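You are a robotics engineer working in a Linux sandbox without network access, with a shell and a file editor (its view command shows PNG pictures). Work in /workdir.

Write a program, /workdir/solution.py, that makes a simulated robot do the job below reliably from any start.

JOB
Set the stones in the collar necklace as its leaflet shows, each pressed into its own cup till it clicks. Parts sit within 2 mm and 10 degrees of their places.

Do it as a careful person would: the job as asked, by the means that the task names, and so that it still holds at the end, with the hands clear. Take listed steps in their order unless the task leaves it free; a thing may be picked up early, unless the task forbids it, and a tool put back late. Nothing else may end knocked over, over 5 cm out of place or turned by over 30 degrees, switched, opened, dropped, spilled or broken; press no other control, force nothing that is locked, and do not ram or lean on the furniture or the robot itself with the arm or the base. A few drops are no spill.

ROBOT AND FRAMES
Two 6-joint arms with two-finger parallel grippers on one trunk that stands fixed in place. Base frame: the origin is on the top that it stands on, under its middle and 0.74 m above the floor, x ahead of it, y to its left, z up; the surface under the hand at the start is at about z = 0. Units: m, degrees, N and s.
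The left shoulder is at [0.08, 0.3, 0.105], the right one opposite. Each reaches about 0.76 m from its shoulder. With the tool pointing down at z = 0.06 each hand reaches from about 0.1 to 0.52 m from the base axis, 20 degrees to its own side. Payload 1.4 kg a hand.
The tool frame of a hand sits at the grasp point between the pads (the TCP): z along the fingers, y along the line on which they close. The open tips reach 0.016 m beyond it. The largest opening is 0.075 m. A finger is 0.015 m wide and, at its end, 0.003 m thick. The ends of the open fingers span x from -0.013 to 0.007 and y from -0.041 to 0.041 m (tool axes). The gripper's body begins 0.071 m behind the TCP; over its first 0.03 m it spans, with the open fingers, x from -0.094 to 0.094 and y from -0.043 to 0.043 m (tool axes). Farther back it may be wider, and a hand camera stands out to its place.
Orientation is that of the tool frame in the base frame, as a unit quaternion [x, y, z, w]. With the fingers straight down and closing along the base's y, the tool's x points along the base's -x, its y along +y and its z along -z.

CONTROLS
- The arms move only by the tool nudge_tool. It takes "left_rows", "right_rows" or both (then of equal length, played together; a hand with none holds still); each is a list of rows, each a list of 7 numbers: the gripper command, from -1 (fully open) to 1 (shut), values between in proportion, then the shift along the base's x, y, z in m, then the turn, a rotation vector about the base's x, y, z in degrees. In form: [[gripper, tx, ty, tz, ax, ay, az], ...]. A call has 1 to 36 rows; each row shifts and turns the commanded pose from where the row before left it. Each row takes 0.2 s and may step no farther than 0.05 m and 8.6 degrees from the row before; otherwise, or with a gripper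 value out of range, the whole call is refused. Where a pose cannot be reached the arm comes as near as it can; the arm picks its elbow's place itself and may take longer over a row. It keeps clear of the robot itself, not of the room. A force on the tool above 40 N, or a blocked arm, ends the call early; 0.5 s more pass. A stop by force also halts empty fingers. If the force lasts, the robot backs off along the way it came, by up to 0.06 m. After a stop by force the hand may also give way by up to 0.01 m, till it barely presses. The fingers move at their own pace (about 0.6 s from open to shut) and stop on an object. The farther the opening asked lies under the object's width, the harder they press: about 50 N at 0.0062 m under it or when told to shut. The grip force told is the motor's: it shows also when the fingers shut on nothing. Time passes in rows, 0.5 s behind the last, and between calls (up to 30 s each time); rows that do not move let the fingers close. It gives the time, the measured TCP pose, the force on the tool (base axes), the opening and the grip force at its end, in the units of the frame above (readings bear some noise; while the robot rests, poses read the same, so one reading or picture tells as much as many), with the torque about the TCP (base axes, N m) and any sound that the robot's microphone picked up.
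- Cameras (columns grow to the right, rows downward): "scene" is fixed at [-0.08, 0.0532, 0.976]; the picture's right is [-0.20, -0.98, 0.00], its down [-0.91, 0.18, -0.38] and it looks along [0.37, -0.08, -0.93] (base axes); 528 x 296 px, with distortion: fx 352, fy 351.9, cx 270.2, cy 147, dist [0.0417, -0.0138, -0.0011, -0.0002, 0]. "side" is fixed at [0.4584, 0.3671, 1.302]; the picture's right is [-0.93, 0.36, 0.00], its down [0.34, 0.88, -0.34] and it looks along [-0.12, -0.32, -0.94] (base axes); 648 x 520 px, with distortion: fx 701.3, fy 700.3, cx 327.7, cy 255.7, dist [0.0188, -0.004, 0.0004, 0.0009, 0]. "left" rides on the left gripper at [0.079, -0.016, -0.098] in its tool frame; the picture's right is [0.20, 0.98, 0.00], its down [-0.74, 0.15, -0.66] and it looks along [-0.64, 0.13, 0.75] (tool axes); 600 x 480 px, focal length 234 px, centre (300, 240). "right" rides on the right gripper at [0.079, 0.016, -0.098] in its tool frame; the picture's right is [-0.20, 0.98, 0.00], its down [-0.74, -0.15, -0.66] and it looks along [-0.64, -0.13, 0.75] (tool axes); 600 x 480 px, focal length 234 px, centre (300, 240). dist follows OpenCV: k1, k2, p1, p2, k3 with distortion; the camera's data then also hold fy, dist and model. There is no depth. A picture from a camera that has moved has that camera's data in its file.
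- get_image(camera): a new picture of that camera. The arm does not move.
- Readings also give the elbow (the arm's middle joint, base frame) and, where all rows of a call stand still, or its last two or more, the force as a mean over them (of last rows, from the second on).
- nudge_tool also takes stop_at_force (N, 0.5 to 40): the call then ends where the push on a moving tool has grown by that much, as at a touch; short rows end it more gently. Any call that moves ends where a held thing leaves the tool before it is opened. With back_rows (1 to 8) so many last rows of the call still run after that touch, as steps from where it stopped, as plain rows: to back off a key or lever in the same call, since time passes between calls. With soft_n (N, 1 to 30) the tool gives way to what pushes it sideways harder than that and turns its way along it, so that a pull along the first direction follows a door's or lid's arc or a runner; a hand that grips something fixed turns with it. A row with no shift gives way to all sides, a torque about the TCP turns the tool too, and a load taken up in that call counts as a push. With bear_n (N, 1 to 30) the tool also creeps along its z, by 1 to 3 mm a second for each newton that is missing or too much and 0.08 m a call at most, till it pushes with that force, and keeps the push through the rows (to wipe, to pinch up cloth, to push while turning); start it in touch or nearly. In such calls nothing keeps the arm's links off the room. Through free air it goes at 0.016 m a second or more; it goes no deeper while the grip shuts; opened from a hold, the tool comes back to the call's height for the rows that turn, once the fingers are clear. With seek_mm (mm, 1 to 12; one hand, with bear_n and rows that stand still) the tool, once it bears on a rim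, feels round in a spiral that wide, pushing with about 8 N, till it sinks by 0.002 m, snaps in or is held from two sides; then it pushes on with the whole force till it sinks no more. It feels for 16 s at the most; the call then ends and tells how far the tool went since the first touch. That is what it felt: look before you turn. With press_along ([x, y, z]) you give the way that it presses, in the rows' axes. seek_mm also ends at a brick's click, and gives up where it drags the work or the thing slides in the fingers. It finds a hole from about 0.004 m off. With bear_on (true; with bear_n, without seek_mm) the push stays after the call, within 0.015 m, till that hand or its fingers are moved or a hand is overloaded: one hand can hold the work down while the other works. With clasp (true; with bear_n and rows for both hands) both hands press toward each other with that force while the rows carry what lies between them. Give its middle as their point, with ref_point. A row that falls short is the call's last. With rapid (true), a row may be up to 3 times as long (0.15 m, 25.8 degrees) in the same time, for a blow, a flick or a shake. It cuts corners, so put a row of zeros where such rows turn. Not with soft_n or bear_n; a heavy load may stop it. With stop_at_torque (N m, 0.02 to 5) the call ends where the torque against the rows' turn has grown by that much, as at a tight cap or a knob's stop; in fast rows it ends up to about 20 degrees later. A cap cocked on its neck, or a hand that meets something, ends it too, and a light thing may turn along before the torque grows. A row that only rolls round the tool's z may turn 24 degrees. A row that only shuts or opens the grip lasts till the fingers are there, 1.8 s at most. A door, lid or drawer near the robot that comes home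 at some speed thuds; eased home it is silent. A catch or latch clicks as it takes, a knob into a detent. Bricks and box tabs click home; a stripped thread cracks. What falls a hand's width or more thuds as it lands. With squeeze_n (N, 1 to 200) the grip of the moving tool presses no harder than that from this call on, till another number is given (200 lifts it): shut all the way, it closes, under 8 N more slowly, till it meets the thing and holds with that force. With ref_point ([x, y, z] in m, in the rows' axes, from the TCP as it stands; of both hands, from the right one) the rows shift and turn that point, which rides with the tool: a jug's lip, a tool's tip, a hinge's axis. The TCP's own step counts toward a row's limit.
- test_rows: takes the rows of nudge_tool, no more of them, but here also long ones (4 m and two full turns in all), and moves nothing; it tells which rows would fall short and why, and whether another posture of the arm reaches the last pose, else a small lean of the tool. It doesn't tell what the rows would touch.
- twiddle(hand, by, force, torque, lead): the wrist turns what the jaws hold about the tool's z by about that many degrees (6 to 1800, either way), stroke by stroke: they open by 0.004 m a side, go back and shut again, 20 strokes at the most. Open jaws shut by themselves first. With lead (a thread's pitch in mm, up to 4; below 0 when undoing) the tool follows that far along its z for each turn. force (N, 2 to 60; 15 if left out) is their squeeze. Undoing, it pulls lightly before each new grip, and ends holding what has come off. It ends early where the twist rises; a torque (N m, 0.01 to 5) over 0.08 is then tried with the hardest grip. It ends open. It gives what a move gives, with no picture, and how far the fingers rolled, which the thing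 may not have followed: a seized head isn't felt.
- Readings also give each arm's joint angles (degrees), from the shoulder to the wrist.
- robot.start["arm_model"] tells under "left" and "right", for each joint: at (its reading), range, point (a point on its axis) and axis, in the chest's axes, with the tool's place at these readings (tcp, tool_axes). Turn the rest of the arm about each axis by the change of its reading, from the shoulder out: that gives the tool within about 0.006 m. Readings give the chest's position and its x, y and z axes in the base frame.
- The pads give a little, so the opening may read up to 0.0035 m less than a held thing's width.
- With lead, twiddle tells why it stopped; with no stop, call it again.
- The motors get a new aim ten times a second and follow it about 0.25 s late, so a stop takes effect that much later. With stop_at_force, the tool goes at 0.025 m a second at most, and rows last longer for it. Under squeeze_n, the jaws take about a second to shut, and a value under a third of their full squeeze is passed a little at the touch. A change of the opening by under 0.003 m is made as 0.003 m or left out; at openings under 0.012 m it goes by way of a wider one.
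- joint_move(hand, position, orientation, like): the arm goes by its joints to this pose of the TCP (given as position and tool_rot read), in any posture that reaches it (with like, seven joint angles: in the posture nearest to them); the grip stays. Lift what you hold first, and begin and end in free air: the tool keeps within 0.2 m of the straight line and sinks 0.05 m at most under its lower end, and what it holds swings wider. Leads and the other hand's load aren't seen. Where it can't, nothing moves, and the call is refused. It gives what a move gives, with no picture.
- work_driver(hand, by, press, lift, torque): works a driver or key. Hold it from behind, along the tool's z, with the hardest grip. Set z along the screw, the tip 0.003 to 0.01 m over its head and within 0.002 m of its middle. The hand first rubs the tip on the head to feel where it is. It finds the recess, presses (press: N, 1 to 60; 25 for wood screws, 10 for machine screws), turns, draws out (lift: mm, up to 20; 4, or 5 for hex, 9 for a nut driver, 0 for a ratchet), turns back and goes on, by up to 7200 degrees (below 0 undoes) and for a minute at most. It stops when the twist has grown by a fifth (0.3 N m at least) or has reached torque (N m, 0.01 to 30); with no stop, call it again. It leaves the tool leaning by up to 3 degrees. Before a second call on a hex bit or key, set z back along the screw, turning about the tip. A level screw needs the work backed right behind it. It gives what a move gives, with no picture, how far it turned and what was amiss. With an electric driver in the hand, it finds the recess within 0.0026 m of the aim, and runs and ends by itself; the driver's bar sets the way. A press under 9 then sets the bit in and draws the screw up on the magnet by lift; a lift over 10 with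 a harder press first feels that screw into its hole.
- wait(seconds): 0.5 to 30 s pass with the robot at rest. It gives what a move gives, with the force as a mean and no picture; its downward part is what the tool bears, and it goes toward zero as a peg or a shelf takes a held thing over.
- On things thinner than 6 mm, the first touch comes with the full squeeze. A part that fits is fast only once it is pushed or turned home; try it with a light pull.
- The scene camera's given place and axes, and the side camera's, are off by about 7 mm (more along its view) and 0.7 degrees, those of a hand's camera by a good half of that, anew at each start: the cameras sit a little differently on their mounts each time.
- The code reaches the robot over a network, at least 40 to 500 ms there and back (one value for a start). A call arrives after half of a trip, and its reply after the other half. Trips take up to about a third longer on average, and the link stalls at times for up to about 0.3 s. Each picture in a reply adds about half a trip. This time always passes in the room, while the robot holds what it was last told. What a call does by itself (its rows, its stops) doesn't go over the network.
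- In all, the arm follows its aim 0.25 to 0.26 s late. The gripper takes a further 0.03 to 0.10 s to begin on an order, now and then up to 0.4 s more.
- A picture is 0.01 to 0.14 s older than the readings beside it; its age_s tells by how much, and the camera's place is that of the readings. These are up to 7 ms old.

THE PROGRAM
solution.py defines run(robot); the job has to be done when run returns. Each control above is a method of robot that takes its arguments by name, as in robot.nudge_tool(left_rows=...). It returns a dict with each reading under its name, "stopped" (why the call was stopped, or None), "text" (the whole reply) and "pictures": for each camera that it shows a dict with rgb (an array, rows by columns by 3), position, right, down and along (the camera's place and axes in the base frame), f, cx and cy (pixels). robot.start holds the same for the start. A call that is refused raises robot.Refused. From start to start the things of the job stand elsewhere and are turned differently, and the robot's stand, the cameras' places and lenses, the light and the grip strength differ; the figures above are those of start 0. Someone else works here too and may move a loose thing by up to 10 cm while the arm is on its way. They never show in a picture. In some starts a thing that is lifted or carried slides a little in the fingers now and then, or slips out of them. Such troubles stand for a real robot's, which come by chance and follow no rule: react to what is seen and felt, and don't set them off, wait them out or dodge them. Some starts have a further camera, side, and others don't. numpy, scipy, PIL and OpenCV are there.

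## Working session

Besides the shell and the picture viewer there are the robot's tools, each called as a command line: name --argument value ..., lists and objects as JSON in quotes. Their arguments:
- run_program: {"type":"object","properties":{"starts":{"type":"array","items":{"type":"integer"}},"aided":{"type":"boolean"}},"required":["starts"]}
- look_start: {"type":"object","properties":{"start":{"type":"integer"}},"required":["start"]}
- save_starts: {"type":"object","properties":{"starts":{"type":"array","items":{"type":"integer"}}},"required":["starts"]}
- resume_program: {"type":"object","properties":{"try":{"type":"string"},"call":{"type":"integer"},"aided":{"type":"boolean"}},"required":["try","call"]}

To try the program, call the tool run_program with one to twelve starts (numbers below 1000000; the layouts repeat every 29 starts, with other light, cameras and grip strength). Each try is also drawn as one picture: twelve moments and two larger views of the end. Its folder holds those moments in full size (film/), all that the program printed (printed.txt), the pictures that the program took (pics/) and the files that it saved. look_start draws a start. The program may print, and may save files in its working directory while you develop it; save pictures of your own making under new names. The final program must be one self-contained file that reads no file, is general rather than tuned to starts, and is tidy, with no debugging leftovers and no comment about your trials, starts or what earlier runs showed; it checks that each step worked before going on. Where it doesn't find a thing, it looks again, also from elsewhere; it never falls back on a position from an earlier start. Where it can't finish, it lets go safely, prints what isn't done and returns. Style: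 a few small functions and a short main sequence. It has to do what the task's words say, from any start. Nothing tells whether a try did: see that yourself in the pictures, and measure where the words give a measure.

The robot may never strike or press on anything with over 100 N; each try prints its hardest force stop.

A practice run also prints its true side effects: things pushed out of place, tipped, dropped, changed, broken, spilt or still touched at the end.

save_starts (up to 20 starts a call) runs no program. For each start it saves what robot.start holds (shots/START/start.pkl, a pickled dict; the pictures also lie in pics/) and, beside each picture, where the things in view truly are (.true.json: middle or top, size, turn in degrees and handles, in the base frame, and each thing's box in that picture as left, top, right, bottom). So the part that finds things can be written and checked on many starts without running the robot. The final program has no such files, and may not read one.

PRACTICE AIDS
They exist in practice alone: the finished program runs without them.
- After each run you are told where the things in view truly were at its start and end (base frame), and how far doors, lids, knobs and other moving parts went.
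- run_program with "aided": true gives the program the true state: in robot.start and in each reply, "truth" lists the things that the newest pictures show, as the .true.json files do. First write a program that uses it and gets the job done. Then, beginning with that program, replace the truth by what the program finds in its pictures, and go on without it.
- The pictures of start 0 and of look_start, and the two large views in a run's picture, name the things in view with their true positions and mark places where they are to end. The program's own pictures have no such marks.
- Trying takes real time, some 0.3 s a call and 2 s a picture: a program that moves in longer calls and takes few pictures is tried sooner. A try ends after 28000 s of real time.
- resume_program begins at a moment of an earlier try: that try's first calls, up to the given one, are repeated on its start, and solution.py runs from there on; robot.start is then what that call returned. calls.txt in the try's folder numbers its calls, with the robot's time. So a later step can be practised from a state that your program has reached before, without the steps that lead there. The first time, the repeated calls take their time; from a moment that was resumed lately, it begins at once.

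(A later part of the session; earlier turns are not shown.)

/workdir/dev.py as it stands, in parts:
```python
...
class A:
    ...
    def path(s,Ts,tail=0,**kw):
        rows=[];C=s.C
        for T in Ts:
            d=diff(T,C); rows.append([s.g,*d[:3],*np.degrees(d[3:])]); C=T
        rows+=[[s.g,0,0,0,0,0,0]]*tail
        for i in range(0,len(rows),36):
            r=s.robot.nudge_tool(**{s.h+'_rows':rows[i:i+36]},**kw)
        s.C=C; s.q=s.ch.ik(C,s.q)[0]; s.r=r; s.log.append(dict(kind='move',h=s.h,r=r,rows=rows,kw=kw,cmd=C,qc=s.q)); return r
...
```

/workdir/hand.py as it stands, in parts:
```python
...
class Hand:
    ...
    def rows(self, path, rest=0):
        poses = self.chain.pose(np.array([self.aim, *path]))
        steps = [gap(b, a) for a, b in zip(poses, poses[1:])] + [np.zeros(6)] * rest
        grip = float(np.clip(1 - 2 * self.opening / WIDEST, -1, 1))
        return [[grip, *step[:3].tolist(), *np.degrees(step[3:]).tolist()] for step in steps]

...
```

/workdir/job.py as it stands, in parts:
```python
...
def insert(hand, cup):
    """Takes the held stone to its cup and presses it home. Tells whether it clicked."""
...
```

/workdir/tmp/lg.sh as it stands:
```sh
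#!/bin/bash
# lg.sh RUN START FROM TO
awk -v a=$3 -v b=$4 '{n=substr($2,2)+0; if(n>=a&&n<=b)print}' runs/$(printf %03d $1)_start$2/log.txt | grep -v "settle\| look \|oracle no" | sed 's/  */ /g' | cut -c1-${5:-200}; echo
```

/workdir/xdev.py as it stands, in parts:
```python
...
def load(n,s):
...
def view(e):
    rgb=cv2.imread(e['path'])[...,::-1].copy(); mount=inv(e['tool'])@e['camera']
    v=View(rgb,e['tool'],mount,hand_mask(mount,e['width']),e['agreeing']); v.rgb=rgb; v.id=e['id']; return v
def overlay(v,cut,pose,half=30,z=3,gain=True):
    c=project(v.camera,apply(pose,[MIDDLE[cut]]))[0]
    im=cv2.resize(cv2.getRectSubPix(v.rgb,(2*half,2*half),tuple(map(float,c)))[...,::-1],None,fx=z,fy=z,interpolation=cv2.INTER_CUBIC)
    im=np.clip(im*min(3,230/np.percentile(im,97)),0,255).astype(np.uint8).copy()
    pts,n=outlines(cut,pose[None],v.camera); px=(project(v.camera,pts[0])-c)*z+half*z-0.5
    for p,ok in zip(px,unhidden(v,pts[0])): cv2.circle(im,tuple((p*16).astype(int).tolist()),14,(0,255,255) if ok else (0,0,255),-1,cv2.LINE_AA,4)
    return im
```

run_program --starts '[74,86,94,76,75,77,78,79]' --aided true

```text
start 74: the program ran to its end; ended at 1308 s after 616 calls; force stops 0; side effects: none; picture: runs/026_start74/film.png
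truly, at the start (base frame, m): teal round stone middle [0.43, 0.296, 0.018], turned -10.0 degrees; teal round stone middle [0.388, 0.287, 0.018], turned -99.0 degrees; teal round stone middle [0.314, -0.064, 0.018], turned -93.0 degrees; red round stone middle [0.275, 0.289, 0.018], turned 98.0 degrees; red round stone middle [0.37, -0.121, 0.018], turned -64.0 degrees; white round stone middle [0.313, -0.161, 0.018], turned -87.0 degrees; white round stone middle [0.42, -0.107, 0.018], turned -54.0 degrees; purple square stone middle [0.433, 0.24, 0.017], turned -47.0 degrees; purple square stone middle [0.127, 0.233, 0.007], turned -65.0 degrees; green square stone middle [0.242, -0.236, 0.007], turned -158.0 degrees; green square stone middle [0.31, 0.209, 0.017], turned 128.0 degrees; blue oval stone middle [0.161, 0.291, 0.013], turned -46.0 degrees; pink drop stone middle [0.114, -0.106, 0.008], turned -166.0 degrees; teal t-shirt middle [0.306, -0.462, 0.036], its own corners (two of the hem, then the upper outer ends) [[0.31, -0.541, 0.005], [0.302, -0.469, 0.005], [0.404, -0.413, 0.005], [0.229, -0.517, 0.005]], the middle of its top edge [0.329, -0.378, 0.009], 20% lying open; white basket middle [0.315, -0.465, 0.043], turned 0.0 degrees; short white ring cone middle [0.625, -0.295, 0.028], turned -90.0 degrees
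truly, at the end (base frame, m): teal round stone middle [0.32, 0.023, 0.021], turned 147.0 degrees; teal round stone middle [0.317, 0.135, 0.021], turned -37.0 degrees; teal round stone middle [0.295, 0.079, 0.021], turned -82.0 degrees; red round stone middle [0.3, 0.109, 0.021], turned 80.0 degrees; red round stone middle [0.302, 0.048, 0.021], turned 147.0 degrees; white round stone middle [0.347, 0.007, 0.021], turned 58.0 degrees; white round stone middle [0.343, 0.153, 0.021], turned -20.0 degrees; purple square stone middle [0.264, 0.04, 0.02], turned 1.0 degrees; purple square stone middle [0.262, 0.116, 0.02], turned 2.0 degrees; green square stone middle [0.285, 0.008, 0.02], turned 2.0 degrees; green square stone middle [0.281, 0.149, 0.02], turned -178.0 degrees; blue oval stone middle [0.258, 0.078, 0.021], turned -91.0 degrees; pink drop stone middle [0.217, 0.077, 0.021], turned -89.0 degrees; teal t-shirt middle [0.306, -0.462, 0.036], its own corners (two of the hem, then the upper outer ends) [[0.31, -0.541, 0.005], [0.302, -0.469, 0.005], [0.404, -0.413, 0.005], [0.229, -0.517, 0.005]], the middle of its top edge [0.329, -0.378, 0.009], 20% lying open; white basket middle [0.315, -0.465, 0.043], turned 0.0 degrees; collar necklace middle [0.316, 0.079, 0.013], turned -89.0 degrees
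real 1226s cpu 59s sim 1308s calls 616 pics 199

start 86: the program ran to its end; ended at 1415 s after 677 calls; force stops 0; side effects: none; picture: runs/026_start86/film.png
truly, at the start (base frame, m): teal round stone middle [0.414, 0.103, 0.018], turned -160.0 degrees; teal round stone middle [0.311, 0.021, 0.018], turned 137.0 degrees; teal round stone middle [0.318, -0.262, 0.018], turned -108.0 degrees; red round stone middle [0.291, 0.15, 0.008], turned 129.0 degrees; red round stone middle [0.375, -0.292, 0.018], turned -26.0 degrees; white round stone middle [0.125, -0.316, 0.008], turned -84.0 degrees; white round stone middle [0.349, -0.327, 0.018], turned -134.0 degrees; purple square stone middle [0.291, 0.099, 0.017], turned -9.0 degrees; purple square stone middle [0.192, 0.039, 0.017], turned -70.0 degrees; green square stone middle [0.307, -0.369, 0.017], turned -69.0 degrees; green square stone middle [0.368, 0.086, 0.017], turned 73.0 degrees; blue oval stone middle [0.185, 0.177, 0.009], turned -103.0 degrees; pink drop stone middle [0.256, -0.409, 0.008], turned 129.0 degrees; collar leaflet middle [0.58, -0.194, 0.133], turned -89.0 degrees; black project board middle [0.31, -0.12, 0.01], turned -90.0 degrees; collar necklace middle [0.315, -0.12, 0.013], turned -90.0 degrees
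truly, at the end (base frame, m): teal round stone middle [0.316, -0.065, 0.021], turned 34.0 degrees; teal round stone middle [0.293, -0.121, 0.021], turned -41.0 degrees; teal round stone middle [0.318, -0.177, 0.021], turned -20.0 degrees; red round stone middle [0.3, -0.152, 0.021], turned -138.0 degrees; red round stone middle [0.299, -0.091, 0.021], turned 34.0 degrees; white round stone middle [0.345, -0.193, 0.021], turned 154.0 degrees; white round stone middle [0.342, -0.047, 0.021], turned 67.0 degrees; purple square stone middle [0.263, -0.16, 0.02], turned -179.0 degrees; purple square stone middle [0.261, -0.084, 0.02], turned 1.0 degrees; green square stone middle [0.283, -0.192, 0.02], turned -179.0 degrees; green square stone middle [0.28, -0.051, 0.02], turned 92.0 degrees; blue oval stone middle [0.256, -0.122, 0.021], turned 92.0 degrees; pink drop stone middle [0.215, -0.123, 0.021], turned -87.0 degrees; teal t-shirt middle [0.306, -0.662, 0.036], its own corners (two of the hem, then the upper outer ends) [[0.31, -0.741, 0.005], [0.302, -0.669, 0.005], [0.404, -0.613, 0.005], [0.229, -0.717, 0.005]], the middle of its top edge [0.329, -0.578, 0.009], 20% lying open; white basket middle [0.315, -0.665, 0.043], turned 0.0 degrees; collar necklace middle [0.314, -0.121, 0.013], turned -89.0 degrees
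real 1273s cpu 77s sim 1415s calls 677 pics 220

start 94: the program ran to its end; ended at 993 s after 519 calls; force stops 0; side effects: none; picture: runs/026_start94/film.png
truly, at the start (base frame, m): teal round stone middle [0.423, 0.227, 0.018], turned 21.0 degrees; teal round stone middle [0.376, 0.213, 0.018], turned 48.0 degrees; teal round stone middle [0.357, -0.097, 0.018], turned -80.0 degrees; red round stone middle [0.387, 0.28, 0.018], turned -80.0 degrees; red round stone middle [0.29, -0.104, 0.018], turned -82.0 degrees; white round stone middle [0.172, -0.121, 0.018], turned -73.0 degrees; white round stone middle [0.421, -0.122, 0.018], turned 156.0 degrees; purple square stone middle [0.335, 0.189, 0.017], turned -93.0 degrees; purple square stone middle [0.145, 0.196, 0.007], turned 116.0 degrees; green square stone middle [0.113, -0.097, 0.007], turned 98.0 degrees; green square stone middle [0.404, 0.173, 0.017], turned -107.0 degrees; blue oval stone middle [0.149, 0.292, 0.008], turned -64.0 degrees; pink drop stone middle [0.324, -0.249, 0.008], turned -45.0 degrees; teal t-shirt middle [0.306, -0.512, 0.036], its own corners (two of the hem, then the upper outer ends) [[0.31, -0.591, 0.005], [0.302, -0.519, 0.005], [0.404, -0.463, 0.005], [0.229, -0.567, 0.005]], the middle of its top edge [0.329, -0.428, 0.009], 20% lying open; short white ring cone middle [0.625, -0.345, 0.028], turned -90.0 degrees; short brown ring cone middle [0.625, 0.345, 0.028], turned -90.0 degrees
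truly, at the end (base frame, m): teal round stone middle [0.319, -0.027, 0.021], turned -45.0 degrees; teal round stone middle [0.317, 0.085, 0.021], turned -126.0 degrees; teal round stone middle [0.294, 0.028, 0.021], turned 117.0 degrees; red round stone middle [0.301, -0.002, 0.021], turned -121.0 degrees; red round stone middle [0.3, 0.059, 0.021], turned 12.0 degrees; white round stone middle [0.346, -0.043, 0.021], turned -129.0 degrees; white round stone middle [0.342, 0.102, 0.021], turned 132.0 degrees; purple square stone middle [0.262, 0.065, 0.02], turned 1.0 degrees; purple square stone middle [0.263, -0.01, 0.02], turned -179.0 degrees; green square stone middle [0.284, -0.042, 0.02], turned -179.0 degrees; green square stone middle [0.281, 0.098, 0.02], turned -89.0 degrees; blue oval stone middle [0.257, 0.027, 0.021], turned -90.0 degrees; pink drop stone middle [0.216, 0.026, 0.021], turned -88.0 degrees; teal t-shirt middle [0.306, -0.512, 0.036], its own corners (two of the hem, then the upper outer ends) [[0.31, -0.591, 0.005], [0.302, -0.519, 0.005], [0.404, -0.463, 0.005], [0.229, -0.567, 0.005]], the middle of its top edge [0.329, -0.428, 0.009], 20% lying open; white basket middle [0.315, -0.515, 0.043], turned 0.0 degrees
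real 959s cpu 55s sim 993s calls 519 pics 163

start 76: the program ran to its end; ended at 1525 s after 780 calls; force stops 0; side effects: none; picture: runs/026_start76/film.png
truly, at the start (base frame, m): teal round stone middle [0.307, 0.242, 0.018], turned -116.0 degrees; teal round stone middle [0.353, 0.153, 0.018], turned 75.0 degrees; teal round stone middle [0.461, -0.113, 0.008], turned 153.0 degrees; red round stone middle [0.308, 0.335, 0.008], turned -178.0 degrees; red round stone middle [0.401, -0.092, 0.018], turned 92.0 degrees; white round stone middle [0.235, -0.137, 0.018], turned 143.0 degrees; white round stone middle [0.339, -0.102, 0.018], turned 33.0 degrees; purple square stone middle [0.42, 0.164, 0.017], turned 161.0 degrees; purple square stone middle [0.157, 0.27, 0.007], turned -66.0 degrees; green square stone middle [0.118, -0.166, 0.007], turned -11.0 degrees; green square stone middle [0.303, 0.183, 0.017], turned 56.0 degrees; blue oval stone middle [0.229, 0.317, 0.008], turned 43.0 degrees; pink drop stone middle [0.312, -0.204, 0.018], turned -74.0 degrees; teal t-shirt middle [0.306, -0.512, 0.036], its own corners (two of the hem, then the upper outer ends) [[0.31, -0.591, 0.005], [0.302, -0.519, 0.005], [0.404, -0.463, 0.005], [0.229, -0.567, 0.005]], the middle of its top edge [0.329, -0.428, 0.009], 20% lying open; white basket middle [0.315, -0.515, 0.043], turned 0.0 degrees; short white ring cone middle [0.625, -0.345, 0.028], turned -90.0 degrees
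truly, at the end (base frame, m): teal round stone middle [0.32, 0.087, 0.021], turned -132.0 degrees; teal round stone middle [0.296, 0.031, 0.021], turned -120.0 degrees; teal round stone middle [0.319, -0.025, 0.021], turned -116.0 degrees; red round stone middle [0.302, 0.0, 0.021], turned 117.0 degrees; red round stone middle [0.302, 0.061, 0.021], turned -35.0 degrees; white round stone middle [0.345, -0.042, 0.021], turned 88.0 degrees; white round stone middle [0.346, 0.103, 0.021], turned 25.0 degrees; purple square stone middle [0.264, 0.069, 0.02], turned 89.0 degrees; purple square stone middle [0.264, -0.006, 0.02], turned -89.0 degrees; green square stone middle [0.283, -0.039, 0.02], turned -90.0 degrees; green square stone middle [0.285, 0.101, 0.02], turned 0.0 degrees; blue oval stone middle [0.259, 0.031, 0.021], turned 89.0 degrees; pink drop stone middle [0.217, 0.032, 0.021], turned -91.0 degrees; teal t-shirt middle [0.306, -0.512, 0.036], its own corners (two of the hem, then the upper outer ends) [[0.31, -0.591, 0.005], [0.302, -0.519, 0.005], [0.404, -0.463, 0.005], [0.229, -0.567, 0.005]], the middle of its top edge [0.329, -0.428, 0.009], 20% lying open; white basket middle [0.315, -0.515, 0.043], turned 0.0 degrees
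real 1371s cpu 84s sim 1524s calls 780 pics 252

start 75: the program ran to its end; ended at 1490 s after 702 calls; force stops 0; side effects: none; picture: runs/026_start75/film.png
truly, at the start (base frame, m): teal round stone middle [0.4, 0.051, 0.018], turned -88.0 degrees; teal round stone middle [0.436, 0.12, 0.018], turned -37.0 degrees; teal round stone middle [0.399, -0.222, 0.018], turned 148.0 degrees; red round stone middle [0.362, 0.224, 0.008], turned -117.0 degrees; red round stone middle [0.37, -0.28, 0.018], turned 149.0 degrees; white round stone middle [0.206, -0.292, 0.008], turned 131.0 degrees; white round stone middle [0.48, -0.245, 0.018], turned -136.0 degrees; purple square stone middle [0.479, 0.06, 0.017], turned 19.0 degrees; purple square stone middle [0.184, 0.114, 0.009], turned -160.0 degrees; green square stone middle [0.182, -0.218, 0.007], turned 112.0 degrees; green square stone middle [0.488, 0.125, 0.017], turned 85.0 degrees; blue oval stone middle [0.246, 0.234, 0.008], turned -46.0 degrees; pink drop stone middle [0.36, -0.34, 0.013], turned -171.0 degrees; black project board middle [0.36, -0.07, 0.01], turned -90.0 degrees; collar necklace middle [0.365, -0.07, 0.013], turned -90.0 degrees; short brown ring cone middle [0.675, 0.245, 0.028], turned -90.0 degrees
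truly, at the end (base frame, m): teal round stone middle [0.368, -0.014, 0.021], turned 123.0 degrees; teal round stone middle [0.368, -0.126, 0.021], turned -58.0 degrees; teal round stone middle [0.344, -0.07, 0.021], turned 163.0 degrees; red round stone middle [0.35, -0.1, 0.021], turned 87.0 degrees; red round stone middle [0.35, -0.039, 0.021], turned 46.0 degrees; white round stone middle [0.394, -0.143, 0.021], turned 91.0 degrees; white round stone middle [0.394, 0.003, 0.021], turned -108.0 degrees; purple square stone middle [0.312, -0.032, 0.02], turned 179.0 degrees; purple square stone middle [0.312, -0.107, 0.02], turned -90.0 degrees; green square stone middle [0.332, -0.14, 0.02], turned 90.0 degrees; green square stone middle [0.332, 0.001, 0.02], turned 89.0 degrees; blue oval stone middle [0.307, -0.07, 0.021], turned -91.0 degrees; pink drop stone middle [0.266, -0.069, 0.021], turned -89.0 degrees; teal t-shirt middle [0.356, -0.612, 0.036], its own corners (two of the hem, then the upper outer ends) [[0.36, -0.691, 0.005], [0.352, -0.619, 0.005], [0.454, -0.563, 0.005], [0.279, -0.667, 0.005]], the middle of its top edge [0.379, -0.528, 0.009], 20% lying open; white basket middle [0.365, -0.615, 0.043], turned 0.0 degrees; collar necklace middle [0.365, -0.07, 0.013], turned -90.0 degrees
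real 1361s cpu 81s sim 1490s calls 702 pics 237

start 77: the program ran to its end; ended at 1279 s after 616 calls; force stops 0; side effects: none; picture: runs/026_start77/film.png
truly, at the start (base frame, m): teal round stone middle [0.431, 0.159, 0.018], turned 125.0 degrees; teal round stone middle [0.343, 0.172, 0.018], turned -79.0 degrees; teal round stone middle [0.439, 0.118, 0.018], turned -71.0 degrees; red round stone middle [0.498, 0.253, 0.008], turned 178.0 degrees; red round stone middle [0.394, -0.166, 0.018], turned -138.0 degrees; white round stone middle [0.207, -0.242, 0.008], turned 83.0 degrees; white round stone middle [0.453, -0.195, 0.018], turned 169.0 degrees; purple square stone middle [0.375, 0.126, 0.017], turned -167.0 degrees; purple square stone middle [0.264, 0.136, 0.017], turned -59.0 degrees; green square stone middle [0.293, -0.246, 0.017], turned -167.0 degrees; green square stone middle [0.493, 0.166, 0.017], turned -30.0 degrees; blue oval stone middle [0.168, 0.203, 0.008], turned 47.0 degrees; pink drop stone middle [0.296, -0.294, 0.008], turned 85.0 degrees; teal t-shirt middle [0.356, -0.562, 0.036], its own corners (two of the hem, then the upper outer ends) [[0.36, -0.641, 0.005], [0.352, -0.569, 0.005], [0.454, -0.513, 0.005], [0.279, -0.617, 0.005]], the middle of its top edge [0.379, -0.478, 0.009], 20% lying open; white basket middle [0.365, -0.565, 0.043], turned 0.0 degrees; short brown ring cone middle [0.675, 0.295, 0.028], turned -90.0 degrees
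truly, at the end (base frame, m): teal round stone middle [0.37, 0.034, 0.021], turned -62.0 degrees; teal round stone middle [0.371, -0.078, 0.021], turned 52.0 degrees; teal round stone middle [0.347, -0.022, 0.021], turned -107.0 degrees; red round stone middle [0.354, -0.053, 0.021], turned -23.0 degrees; red round stone middle [0.353, 0.008, 0.021], turned 38.0 degrees; white round stone middle [0.398, -0.094, 0.021], turned -138.0 degrees; white round stone middle [0.396, 0.051, 0.021], turned -163.0 degrees; purple square stone middle [0.315, 0.015, 0.02], turned -179.0 degrees; purple square stone middle [0.316, -0.06, 0.02], turned 1.0 degrees; green square stone middle [0.336, -0.092, 0.02], turned 90.0 degrees; green square stone middle [0.335, 0.048, 0.02], turned 1.0 degrees; blue oval stone middle [0.31, -0.023, 0.021], turned -89.0 degrees; pink drop stone middle [0.269, -0.023, 0.021], turned -90.0 degrees; teal t-shirt middle [0.356, -0.562, 0.036], its own corners (two of the hem, then the upper outer ends) [[0.36, -0.641, 0.005], [0.352, -0.569, 0.005], [0.454, -0.513, 0.005], [0.279, -0.617, 0.005]], the middle of its top edge [0.379, -0.478, 0.009], 20% lying open; white basket middle [0.365, -0.565, 0.043], turned 0.0 degrees
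real 1248s cpu 61s sim 1279s calls 616 pics 199

start 78: the program ran to its end; ended at 1398 s after 588 calls; force stops 0; side effects: none; picture: runs/026_start78/film.png
truly, at the start (base frame, m): teal round stone middle [0.38, 0.263, 0.018], turned -48.0 degrees; teal round stone middle [0.361, -0.041, 0.018], turned 49.0 degrees; teal round stone middle [0.313, -0.065, 0.018], turned 34.0 degrees; red round stone middle [0.301, 0.309, 0.018], turned 16.0 degrees; red round stone middle [0.471, -0.067, 0.008], turned -48.0 degrees; white round stone middle [0.283, -0.206, 0.008], turned 147.0 degrees; white round stone middle [0.316, -0.114, 0.018], turned -170.0 degrees; purple square stone middle [0.333, 0.253, 0.017], turned 78.0 degrees; purple square stone middle [0.192, 0.365, 0.007], turned 100.0 degrees; green square stone middle [0.258, -0.086, 0.017], turned -169.0 degrees; green square stone middle [0.357, 0.208, 0.017], turned -43.0 degrees; blue oval stone middle [0.182, 0.268, 0.018], turned 116.0 degrees; pink drop stone middle [0.142, -0.023, 0.008], turned -124.0 degrees; teal t-shirt middle [0.306, -0.462, 0.036], its own corners (two of the hem, then the upper outer ends) [[0.31, -0.541, 0.005], [0.302, -0.469, 0.005], [0.404, -0.413, 0.005], [0.229, -0.517, 0.005]], the middle of its top edge [0.329, -0.378, 0.009], 20% lying open; white basket middle [0.315, -0.465, 0.043], turned 0.0 degrees; short white ring cone middle [0.625, -0.295, 0.028], turned -90.0 degrees
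truly, at the end (base frame, m): teal round stone middle [0.318, 0.135, 0.021], turned -37.0 degrees; teal round stone middle [0.295, 0.079, 0.021], turned -129.0 degrees; teal round stone middle [0.319, 0.023, 0.021], turned 40.0 degrees; red round stone middle [0.301, 0.109, 0.021], turned -7.0 degrees; red round stone middle [0.302, 0.048, 0.021], turned -49.0 degrees; white round stone middle [0.346, 0.006, 0.021], turned 35.0 degrees; white round stone middle [0.344, 0.152, 0.021], turned -113.0 degrees; purple square stone middle [0.263, 0.116, 0.02], turned -180.0 degrees; purple square stone middle [0.264, 0.041, 0.02], turned 91.0 degrees; green square stone middle [0.284, 0.008, 0.02], turned -180.0 degrees; green square stone middle [0.283, 0.149, 0.02], turned 1.0 degrees; blue oval stone middle [0.258, 0.078, 0.021], turned 91.0 degrees; pink drop stone middle [0.217, 0.078, 0.021], turned -91.0 degrees; teal t-shirt middle [0.306, -0.462, 0.036], its own corners (two of the hem, then the upper outer ends) [[0.31, -0.541, 0.005], [0.302, -0.469, 0.005], [0.404, -0.413, 0.005], [0.229, -0.517, 0.005]], the middle of its top edge [0.329, -0.378, 0.009], 20% lying open; white basket middle [0.315, -0.465, 0.043], turned 0.0 degrees; collar necklace middle [0.316, 0.079, 0.013], turned -89.0 degrees
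real 1268s cpu 61s sim 1397s calls 588 pics 180

start 79: the program ran to its end; ended at 1355 s after 700 calls; force stops 0; side effects: none; picture: runs/026_start79/film.png
truly, at the start (base frame, m): teal round stone middle [0.434, 0.201, 0.018], turned 148.0 degrees; teal round stone middle [0.419, 0.141, 0.018], turned -72.0 degrees; teal round stone middle [0.352, -0.155, 0.018], turned 19.0 degrees; red round stone middle [0.387, 0.213, 0.018], turned -129.0 degrees; red round stone middle [0.312, -0.161, 0.018], turned 92.0 degrees; white round stone middle [0.184, -0.18, 0.018], turned -9.0 degrees; white round stone middle [0.471, -0.192, 0.008], turned -11.0 degrees; purple square stone middle [0.342, 0.174, 0.017], turned 135.0 degrees; purple square stone middle [0.192, 0.288, 0.007], turned 31.0 degrees; green square stone middle [0.301, -0.268, 0.017], turned -2.0 degrees; green square stone middle [0.384, 0.147, 0.017], turned 86.0 degrees; blue oval stone middle [0.128, 0.173, 0.008], turned 122.0 degrees; pink drop stone middle [0.262, -0.152, 0.018], turned 64.0 degrees; short brown ring cone middle [0.625, 0.295, 0.028], turned -90.0 degrees; short white ring cone middle [0.625, -0.395, 0.028], turned -90.0 degrees; short beige ring cone middle [0.625, 0.405, 0.028], turned -90.0 degrees
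truly, at the end (base frame, m): teal round stone middle [0.317, -0.076, 0.021], turned -35.0 degrees; teal round stone middle [0.317, 0.036, 0.021], turned -93.0 degrees; teal round stone middle [0.293, -0.02, 0.021], turned -25.0 degrees; red round stone middle [0.3, -0.05, 0.021], turned -155.0 degrees; red round stone middle [0.3, 0.011, 0.021], turned -24.0 degrees; white round stone middle [0.343, -0.093, 0.021], turned -40.0 degrees; white round stone middle [0.343, 0.053, 0.021], turned 8.0 degrees; purple square stone middle [0.262, 0.018, 0.02], turned 89.0 degrees; purple square stone middle [0.262, -0.058, 0.02], turned 0.0 degrees; green square stone middle [0.282, -0.09, 0.02], turned 1.0 degrees; green square stone middle [0.281, 0.05, 0.02], turned -90.0 degrees; blue oval stone middle [0.256, -0.02, 0.021], turned 89.0 degrees; pink drop stone middle [0.215, -0.02, 0.021], turned -90.0 degrees; teal t-shirt middle [0.306, -0.562, 0.036], its own corners (two of the hem, then the upper outer ends) [[0.31, -0.641, 0.005], [0.302, -0.569, 0.005], [0.404, -0.513, 0.005], [0.229, -0.617, 0.005]], the middle of its top edge [0.329, -0.478, 0.009], 20% lying open; white basket middle [0.315, -0.565, 0.043], turned 0.0 degrees
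real 1296s cpu 79s sim 1355s calls 700 pics 220
```

```bash
cd /workdir && python tmp/sm.py 26 74,86,94,76,75,77,78,79
```

```text
== 74
SURVEY | #72 te t0 R z14.8 b16 SET | #107 re t0 L z14.6 b16 SET | #148 re t0 R z14.9 b16 SET | #183 te t0 L z14.4 b16 SET | #220 te t0 L z14. b16 SET | #258 wh t0 L noins put | #282 wh t0 L z15.3 b16 SET | #318 wh t0 R z14.1 b16 SET | #351 pu t0 L z14. b16 SET | #406 pu t0 L z14.5 b16 SET | #446 gr t0 L z14.6 b16 SET | #482 gr t0 R z13.9 b16 SET | #517 pi t0 R z13.9 b16 SET | #550 bl t29 L put | #583 bl t0 L z14.8 b16 SET
== 86
SURVEY | #74 te t0 R z15.2 b16 SET | #103 re t0 R z14.4 b16 SET | #137 re t0 L z13.7 b16 SET | #173 te t0 L moved nopick | #182 te t134(true0)(e73) t71(true0)(e72) L-lost | SURVEY | #250 te t0 L z15.1 b16 SET | #281 te t0 R z14.5 b10 SET | #313 wh t0 R z15.4 b16 SET | #341 wh t90 R put | #370 wh t0 R z15.1 b16 SET | #400 pu t0 L z14.5 b16 SET | #437 pu t0 L z14.3 b16 SET | #474 gr t0 L z15.2 b16 SET | #506 gr t0 R z15. b16 SET | #541 pi t0 R z13.5 b16 SET | #578 bl t146 t147 L put | #614 bl t89 t89 R put | #643 bl t0 t0 R z14.5 b16 SET
== 94
SURVEY | #72 te t0 R z14.9 b16 SET | #103 re t0 R z15.2 b16 SET | #131 re t0 L z14.8 b16 SET | #164 te t0 L z14.8 b16 SET | #190 te t0 L z14.6 b16 SET | #224 wh t0 R z15.6 b16 SET | #261 wh t0 R z16. b16 SET | #294 pu t0 L z14.6 b16 SET | #325 pu t178(true0) t0 L z14.1 b16 SET | #368 gr t0 L z15.4 b10 SET | #399 gr t0 t0 R z13.9 b16 SET | #442 pi t0 R z13.8 b16 SET | #477 bl t0 L z13.5 b16 SET
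== 76
SURVEY | #72 te t0 L z14.4 b16 SET | #105 re t45(true0)(e78) t176(true0)(e76) R-lost | SURVEY | #182 re t0 R z15. b16 SET | #218 re t92 t95 L put | #248 re t0 L z14.3 b16 SET | #282 te t0 L z15. b16 SET | #315 te t94 R noplan t142(true90) t91 L noplan | #340 te t96 R noplan t143(true90) t140(true90) L noplan | #365 te t95 R noplan t93 t147(true90) L put | #403 te t92 R put | #429 te t0 R z14.4 b16 SET | #458 wh t0 R z14.8 b16 SET | #492 wh t0 R z15.8 b16 SET | #527 pu t0 L z14.3 b16 SET | #558 pu t0 L noins put | #590 pu t0 R z14.5 b16 SET | #628 gr t0 L z14.4 b10 SET | #661 gr t0 R z14.1 b16 SET | #706 pi t0 t0 R z14.3 b16 SET | #744 bl t0 L z13.8 b16 SET
== 75
SURVEY | #72 te t0 L moved nopick | #84 te t65(true0)(e81) t150(true0)(e86) L-lost | SURVEY | #152 te t0 R z14.7 b16 SET | #183 re t0 R z14.8 b16 SET | #213 re t90 t90 L put | #242 re t0 L z14.9 b16 SET | #272 te t0 L z14.7 b16 SET | #306 te t0 L z14.4 b16 SET | #344 wh t0 R z15.9 b16 SET | #375 wh t0 R z15.6 b16 SET | #420 pu t0 L z14.4 b16 SET | #455 pu t90 R put | #485 pu t0 R z14.5 b16 SET | #511 gr t0 t0 L z14.8 b16 SET | #560 gr t0 t0 R z14.2 b16 SET | #607 pi t25 t24 R put | #631 pi t0 R z14.7 b16 SET | #663 bl t0 L z14.6 b16 SET
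== 77
SURVEY | #73 te t0 L z14.1 b16 SET | #114 re t0 R z14.7 b16 SET | #149 re t86 L put | #176 re t0 L z17.3 z14. b16 SET | #225 te t0 L z15.1 b16 SET | #257 te t0 L z14.2 b16 SET | #291 wh t0 R z15.7 b16 SET | #320 wh t87 R put | #354 wh t0 R z15.3 b16 SET | #385 pu t0 L z14.6 b16 SET | #416 pu t0 L z14.8 b16 SET | #450 gr t0 L z14.3 b10 SET | #479 gr t0(e3) R z14.9 b10 SET | #511 pi t0 R put | #537 pi t0 t0 R z14.8 b16 SET | #573 bl t0 L z13.8 b23 SET
== 78
SURVEY | #72 te t0 R z14.5 b16 SET | #101 re t0 L z14.9 b16 SET | #137 re t14(true180) t176 R put | #164 re t98 L put | #194 re t0 L z14.7 b10 SET | #227 te t0 L z14.7 b16 SET | #255 te t0 R z15.1 b16 SET | #292 wh t0 L z14.9 b16 SET | #329 wh t0 R z14.4 b16 SET | #365 pu t0 L z14.6 b16 SET | #401 pu t0 t0 L z14.1 b16 SET | #448 gr t0 L z14.8 b16 SET | #478 gr t0 R z14.8 b10 SET | #510 pi t0 L z14.3 b16 SET | #549 bl t0 L z14.8 b16 SET
== 79
SURVEY | #72 te t0 R z14.3 b16 SET | #105 re t0 R z14.7 b16 SET | #131 re t0 L z14.5 b16 SET | #164 te t0 L z15.1 b16 SET | #198 te t0 L z15.7 b16 SET | #226 wh t93 t91 R put | #257 wh t93(e3) L put | #289 wh t179 L put | #312 wh t79(true0)(e7) t71(true0)(e7) R-lost | SURVEY | #392 wh t0 L z15.4 b16 SET | #426 wh t0 R z15.7 b16 SET | #462 pu t0 L z14.8 b16 SET | #495 pu t0 t0 L z14.6 b16 SET | #543 gr t0 L z13.8 b16 SET | #569 gr t0 t0 R z15.1 b10 SET | #611 pi t0 t0 R z15. b16 SET | #648 bl t0 L z14.2 b16 SET
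```

View /workdir/runs/026_start74/film.png

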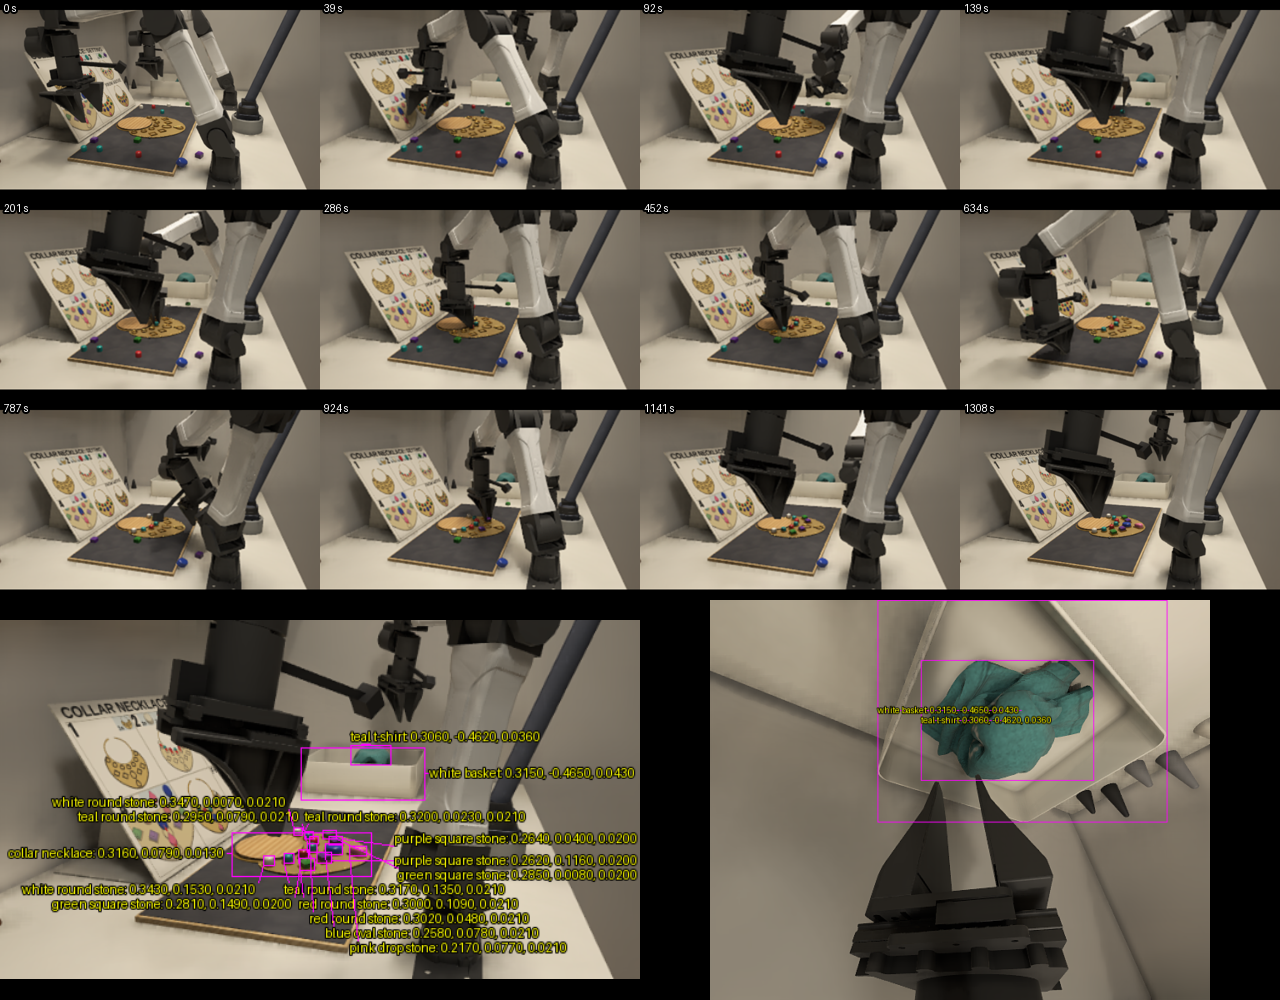

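```bash
cd /workdir && bash tmp/lg.sh 26 74 258 283; bash tmp/lg.sh 26 76 558 591; bash tmp/lg.sh 26 76 315 404; bash tmp/lg.sh 26 79 226 325
```

```text
 551 #258 set_stone: True SET
 551 #258 advance: True
 551 #258 advance ======== white [34. 72.8] 0 from white [ 110.1 -186.9 17.7]
 565 #265 fit_stone: [(90, 37), (91, 37), (92, 44)] score 0.78 lead 0.07 match 1.00 white [ 109.9 -186.7 18.1] tilt 0 yaw 7 | true[ 0. -0. -0.] tilt 0 yaw -54
 565 #265 inspect: left True
 565 #265 plan_grasp: reach 0.54 slant 25 lean 0 w 15.9 tip [ 2.3 -1.8 6.2] q [ 51. 51. 53. 50. 100. 19.]
 571 #267 still_there: True 93 47 white [ 110. -186.9 18.3] tilt 0 yaw 7 | true[ 0. -0. -0.] tilt 0 yaw -54
 588 #274 shut 0.0149
 591 #276 pick: True width 0.0149 held [ 1.8 0. 13.9]
 591 #276 insert cup [34. 72.8 13.4] collar [0.6 0.4]
 591 #276 insert: False
 591 #276 set_stone: False NOT SET
 591 #276 put_down 
 591 #277 check_hold: True 97 45 held [ 1.8 0. 14.2] axis [-0.43, 0.0, -0.9] F [-0.6, 0.9, -3.1] base [ 103.1 -178.3 35.8] white [ 103.2 -178.5 43.2] tilt 1 yaw 7 | true[-0. -0. -0.] tilt 1 yaw -53
 604 #282 let_go: white [ 58.4 219.2 18.1] tilt 0 slant 25
 604 #282 advance: True
 604 #282 advance ======== white [34. 72.8] 0 from white [ 58.4 219.2 18.1]

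 1100 #558 set_stone: True SET
 1100 #558 advance: True
 1100 #558 advance ======== purple [-47.7 -37.8] 0 from purple [-153.4 240.1 6.9]
 1113 #571 fit_stone: [(188, 78), (189, 26), (190, 32)] score 0.36 lead 0.10 match 0.69 purple [-152.9 239.6 7.5] tilt 0 yaw 24 | true[-0. 0. -0.] tilt 0 yaw -66
 1113 #571 inspect: left True
 1113 #572 plan_grasp: reach 0.11 slant 10 lean 0 w 23.2 tip [-2.9 0.8 5.4] q [ 6. -10. 142. 62. 88. 16.]
 1119 #574 still_there: True 191 59 purple [-152.5 239.8 7.4] tilt 0 yaw 24 | true[-0. 0. -0.] tilt 0 yaw -66
 1130 #579 shut 0.0217
 1133 #581 pick: True width 0.0217 held [-3. -0. 14.1]
 1133 #581 insert cup [-47.7 -37.8 13.4] collar [ 1. -0.2]
 1133 #581 insert: False
 1133 #581 set_stone: False NOT SET
 1133 #581 put_down 
 1133 #582 check_hold: True 194 54 held [-2.6 0.2 14.1] axis [0.18, -0.0, -0.98] F [-1.2, 0.1, -3.2] base [-149.4 239.7 32.6] purple [-149.3 239.7 40. ] tilt 0 yaw 24 | true[ 0. 0. -0.] tilt 0 yaw -66
 1151 #590 let_go: purple [ -99.7 -139.4 18.4] tilt 0 slant 10
 1151 #590 advance: True
 1151 #590 advance ======== purple [-47.7 -37.8] 0 from purple [ -99.7 -139.4 18.4]

 590 #315 set_stone: True SET
 590 #315 advance: True
 590 #315 advance ======== teal [ 7.8 -56.1] 0 from teal [ 150.3 -143.4 7.7]
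 608 #325 fit_stone: [(112, 59), (113, 37), (114, 37)] score 0.39 lead 0.07 match 0.80 teal [ 150.6 -143.7 7.8] tilt 94 yaw -135 | true[0. 1. 0.] tilt 90 yaw 153
 608 #325 inspect: right True
 608 #325 plan_grasp: NONE
 633 #336 fit_stone: [(115, 45), (116, 33), (117, 111)] score 0.36 lead 0.00 match 0.76 teal [ 149.1 -142.9 7.8] tilt 142 yaw -30 | true[ 2. -0. 0.] tilt 90 yaw 153
 640 #340 fit_stone: [(115, 45), (116, 33), (117, 111), (118, 65), (119, 42)] score 0.34 lead 0.01 match 0.62 teal [ 150. -143.9 7.6] tilt 91 yaw 75 | true[1. 1. 0.] tilt 90 yaw 153
 640 #340 inspect: left True
 640 #340 plan_grasp: NONE
 640 #340 advance: True
 640 #340 advance ======== teal [ 7.8 -56.1] 0 from teal [ 150.2 -143.5 7.6]
 663 #350 fit_stone: [(120, 59), (121, 37), (122, 38)] score 0.39 lead 0.06 match 0.80 teal [ 150.4 -143.6 7.7] tilt 96 yaw -95 | true[1. 1. 0.] tilt 90 yaw 153
 663 #350 inspect: right True
 663 #350 plan_grasp: NONE
 687 #361 fit_stone: [(123, 45), (124, 33), (125, 116)] score 0.37 lead 0.01 match 0.73 teal [ 149.2 -142.5 7.9] tilt 143 yaw -25 | true[ 2. -0. 0.] tilt 90 yaw 153
 694 #365 fit_stone: [(123, 45), (124, 33), (125, 116), (126, 69), (127, 40)] score 0.36 lead 0.01 match 0.68 teal [ 149.3 -142.4 7.9] tilt 140 yaw -16 | true[ 2. -1. 0.] tilt 90 yaw 153
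 694 #365 inspect: left True
 694 #365 plan_grasp: NONE
 694 #365 advance: True
 694 #365 advance ======== teal [ 7.8 -56.1] 0 from teal [ 149.5 -142.5 8.2]
 718 #375 fit_stone: [(128, 73), (129, 38), (130, 38)] score 0.38 lead 0.06 match 0.80 teal [ 150.5 -143.5 7.8] tilt 95 yaw -119 | true[0. 0. 0.] tilt 90 yaw 153
 718 #375 inspect: right True
 718 #375 plan_grasp: NONE
 742 #386 fit_stone: [(131, 46), (132, 28), (133, 119)] score 0.37 lead 0.01 match 0.75 teal [ 150.5 -142.6 7.4] tilt 93 yaw 177 | true[ 0. -0. 1.] tilt 90 yaw 153
 748 #390 fit_stone: [(131, 46), (132, 28), (133, 119), (134, 72), (135, 41)] score 0.33 lead 0.00 match 0.67 teal [ 149.3 -142.4 7.8] tilt 147 yaw -16 | true[ 2. -1. 0.] tilt 90 yaw 153
 748 #390 inspect: left True
 748 #390 plan_grasp: reach 0.58 slant 29 lean -8 w 16.0 tip [3.1 0.8 3.8] q [44. 61. 40. 54. 91. 18.]
 751 #392 still_there: True 136 45 teal [ 152.3 -143. 7.8] tilt 147 yaw -16 | true[-1. 0. 0.] tilt 90 yaw 153
 758 #395 shut 0.0137
 760 #397 pick: True width 0.0137 held [ 3.2 -0. 14.2]
 760 #397 put_down 
 760 #398 check_hold: True 138 47 held [ 3.7 0.1 14.6] axis [0.86, 0.0, 0.51] F [6.6, -5.6, 1.5] base [ 148.7 -137. 41.6] teal [ 145. -135.9 35.3] tilt 148 yaw -16 | true[-1. -0. 1.] tilt 99 yaw 161
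 773 #403 let_go: teal [ -19. -139.2 20. ] tilt 89 slant 32
 773 #403 advance: True
 773 #403 advance ======== teal [ 7.8 -56.1] 0 from teal [ -19. -139.2 20. ]

 448 #226 set_stone: True SET
 448 #226 advance: True
 448 #226 advance ======== white [34. 72.8] 0 from white [ 160.1 -170.7 7.5]
 471 #236 fit_stone: [(79, 33), (80, 35), (81, 37)] score 0.46 lead 0.02 match 1.00 white [ 161.5 -172.7 7.8] tilt 93 yaw 119 | true[-0. 1. 0.] tilt 90 yaw -11
 479 #240 fit_stone: [(79, 33), (80, 35), (81, 37), (82, 49), (83, 35)] score 0.44 lead 0.06 match 1.00 white [ 161.6 -172.4 7.7] tilt 91 yaw 148 | true[-1. 0. 0.] tilt 90 yaw -11
 479 #240 inspect: right True
 479 #240 plan_grasp: reach 0.41 slant 39 lean -15 w 16.0 tip [-1.3 -0.4 2.7] q [ 8. 17. 114. 22. 59. -75.]
 486 #242 still_there: True 84 23 white [ 161.8 -171. 7.8] tilt 91 yaw 148 | true[-1. -1. 0.] tilt 90 yaw -11
 496 #247 shut 0.0143
 499 #249 pick: True width 0.0143 held [ 4.4 0. 13.5]
 499 #249 put_down 
 499 #250 check_hold: True 87 21 held [ 3.7 -0.2 14. ] axis [0.81, -0.0, -0.59] F [-1.5, 0.3, -2.4] base [ 152.6 -175.9 31. ] white [ 151.8 -183.2 31.1] tilt 89 yaw -174 | true[ 0. -1. -1.] tilt 88 ya
 517 #257 let_go: white [-58.1 140.9 26.1] tilt 19 slant 35
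 517 #257 advance: True
 517 #257 advance ======== white [34. 72.8] 0 from white [-58.1 140.9 26.1]
 537 #268 fit_stone: [(90, 214), (91, 117), (92, 114)] score 0.55 lead 0.16 match 1.00 white [-52.3 127. 18.4] tilt 93 yaw -124 | true[ 2. -3. -0.] tilt 90 yaw -138
 537 #268 inspect: left True
 537 #269 plan_grasp: reach 0.28 slant 38 lean -0 w 16.0 tip [ 0.4 -0.1 5.1] q [ 42. -20. 149. 14. 85. -3.]
 540 #271 still_there: True 93 30 white [-51.1 125.7 18.3] tilt 93 yaw -125 | true[ 1. -2. -0.] tilt 90 yaw -138
 555 #278 shut 0.0143
 558 #280 pick: True width 0.0143 held [ 2.1 0. 14.4]
 558 #280 put_down 
 558 #281 check_hold: True 97 27 held [ 3.2 0. 15.1] axis [0.81, 0.0, -0.59] F [0.2, -0.7, -3.0] base [-58.7 130.8 43.7] white [-63.6 136.3 43.6] tilt 91 yaw -131 | true[ 1. -1. 0.] tilt 91 yaw -142
 576 #289 let_go: white [-39.1 141.2 20.6] tilt 14 slant 40
 576 #289 advance: True
 576 #289 advance ======== white [34. 72.8] 0 from white [-39.1 141.2 20.6]
 590 #296 fit_stone: [(100, 110), (101, 157), (102, 153)] score 0.73 lead 0.14 match 1.00 white [-39.1 142.8 17.5] tilt 179 yaw -178 | true[0. 0. 0.] tilt 180 yaw -91
 590 #296 inspect: left True
 590 #297 plan_grasp: reach 0.28 slant 45 lean 0 w 15.9 tip [-0.4 0. 5.8] q [ 58. -11. 142. 27. 130. 60.]
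 595 #299 still_there: True 103 20 white [-35.7 143.1 18. ] tilt 179 yaw -178 | true[-3. -0. 0.] tilt 180 yaw -91
 606 #304 shut 0.0143
 609 #306 pick: True width 0.0143 held [ 0.7 -0. 15.6]
 609 #306 put_down 
 609 #307 check_hold: True 106 16 held [ 2.5 0.3 17.1] axis [0.72, -0.0, 0.69] F [1.6, 0.9, -2.4] base [-53.1 142.4 49. ] white [-53.3 142.5 41.6] tilt 178 yaw -178 | true[-4. 0. 0.] tilt 178 yaw -91
 622 #312 let_go: white [-40.9 140.7 19.3] tilt 94 slant 40
 622 #312 advance: True
 622 #312 advance ======== white [34. 72.8] 0 from white [-40.9 140.7 19.3]
 646 #325 fit_stone: [(108, 84), (109, 104), (110, 56)] score 0.27 lead 0.00 match 1.00 white [-38. 153.1 20.1] tilt 79 yaw -90 | true[ 1. 7. -2.] tilt 0 yaw 12
```

```bash
cd /workdir && cat > tmp/ov.py <<'E'
"overlay of fits: ov.py RUN START firstviewid[,..] -> tmp/ov.png"
import sys; sys.path.insert(0,'/workdir')
from xdev import *
run,s=int(sys.argv[1]),int(sys.argv[2]); V,E=load(run,s); rows=[]
for i in map(int,sys.argv[3].split(',')):
    f=[e for e in E if e['kind']=='fit' and e['views'][0]==i]; h=[e for e in E if e['kind']=='hold' and e['view']==i]
    if f: f=f[-1]; ims=[overlay(view(V[k]),CUT[f['colour']],f['pose'],24,4) for k in f['views']]
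    elif h: ims=[overlay(view(V[i]),CUT[h[0]['colour']],h[0]['pose'],24,4)]
    rows.append(np.hstack(ims+[0*ims[0]]*(5-len(ims))))
cv2.imwrite('/workdir/tmp/ov.png',np.vstack(rows))
E
python tmp/ov.py 26 79 79,87,90,97,108
```

```text
(no output)
```

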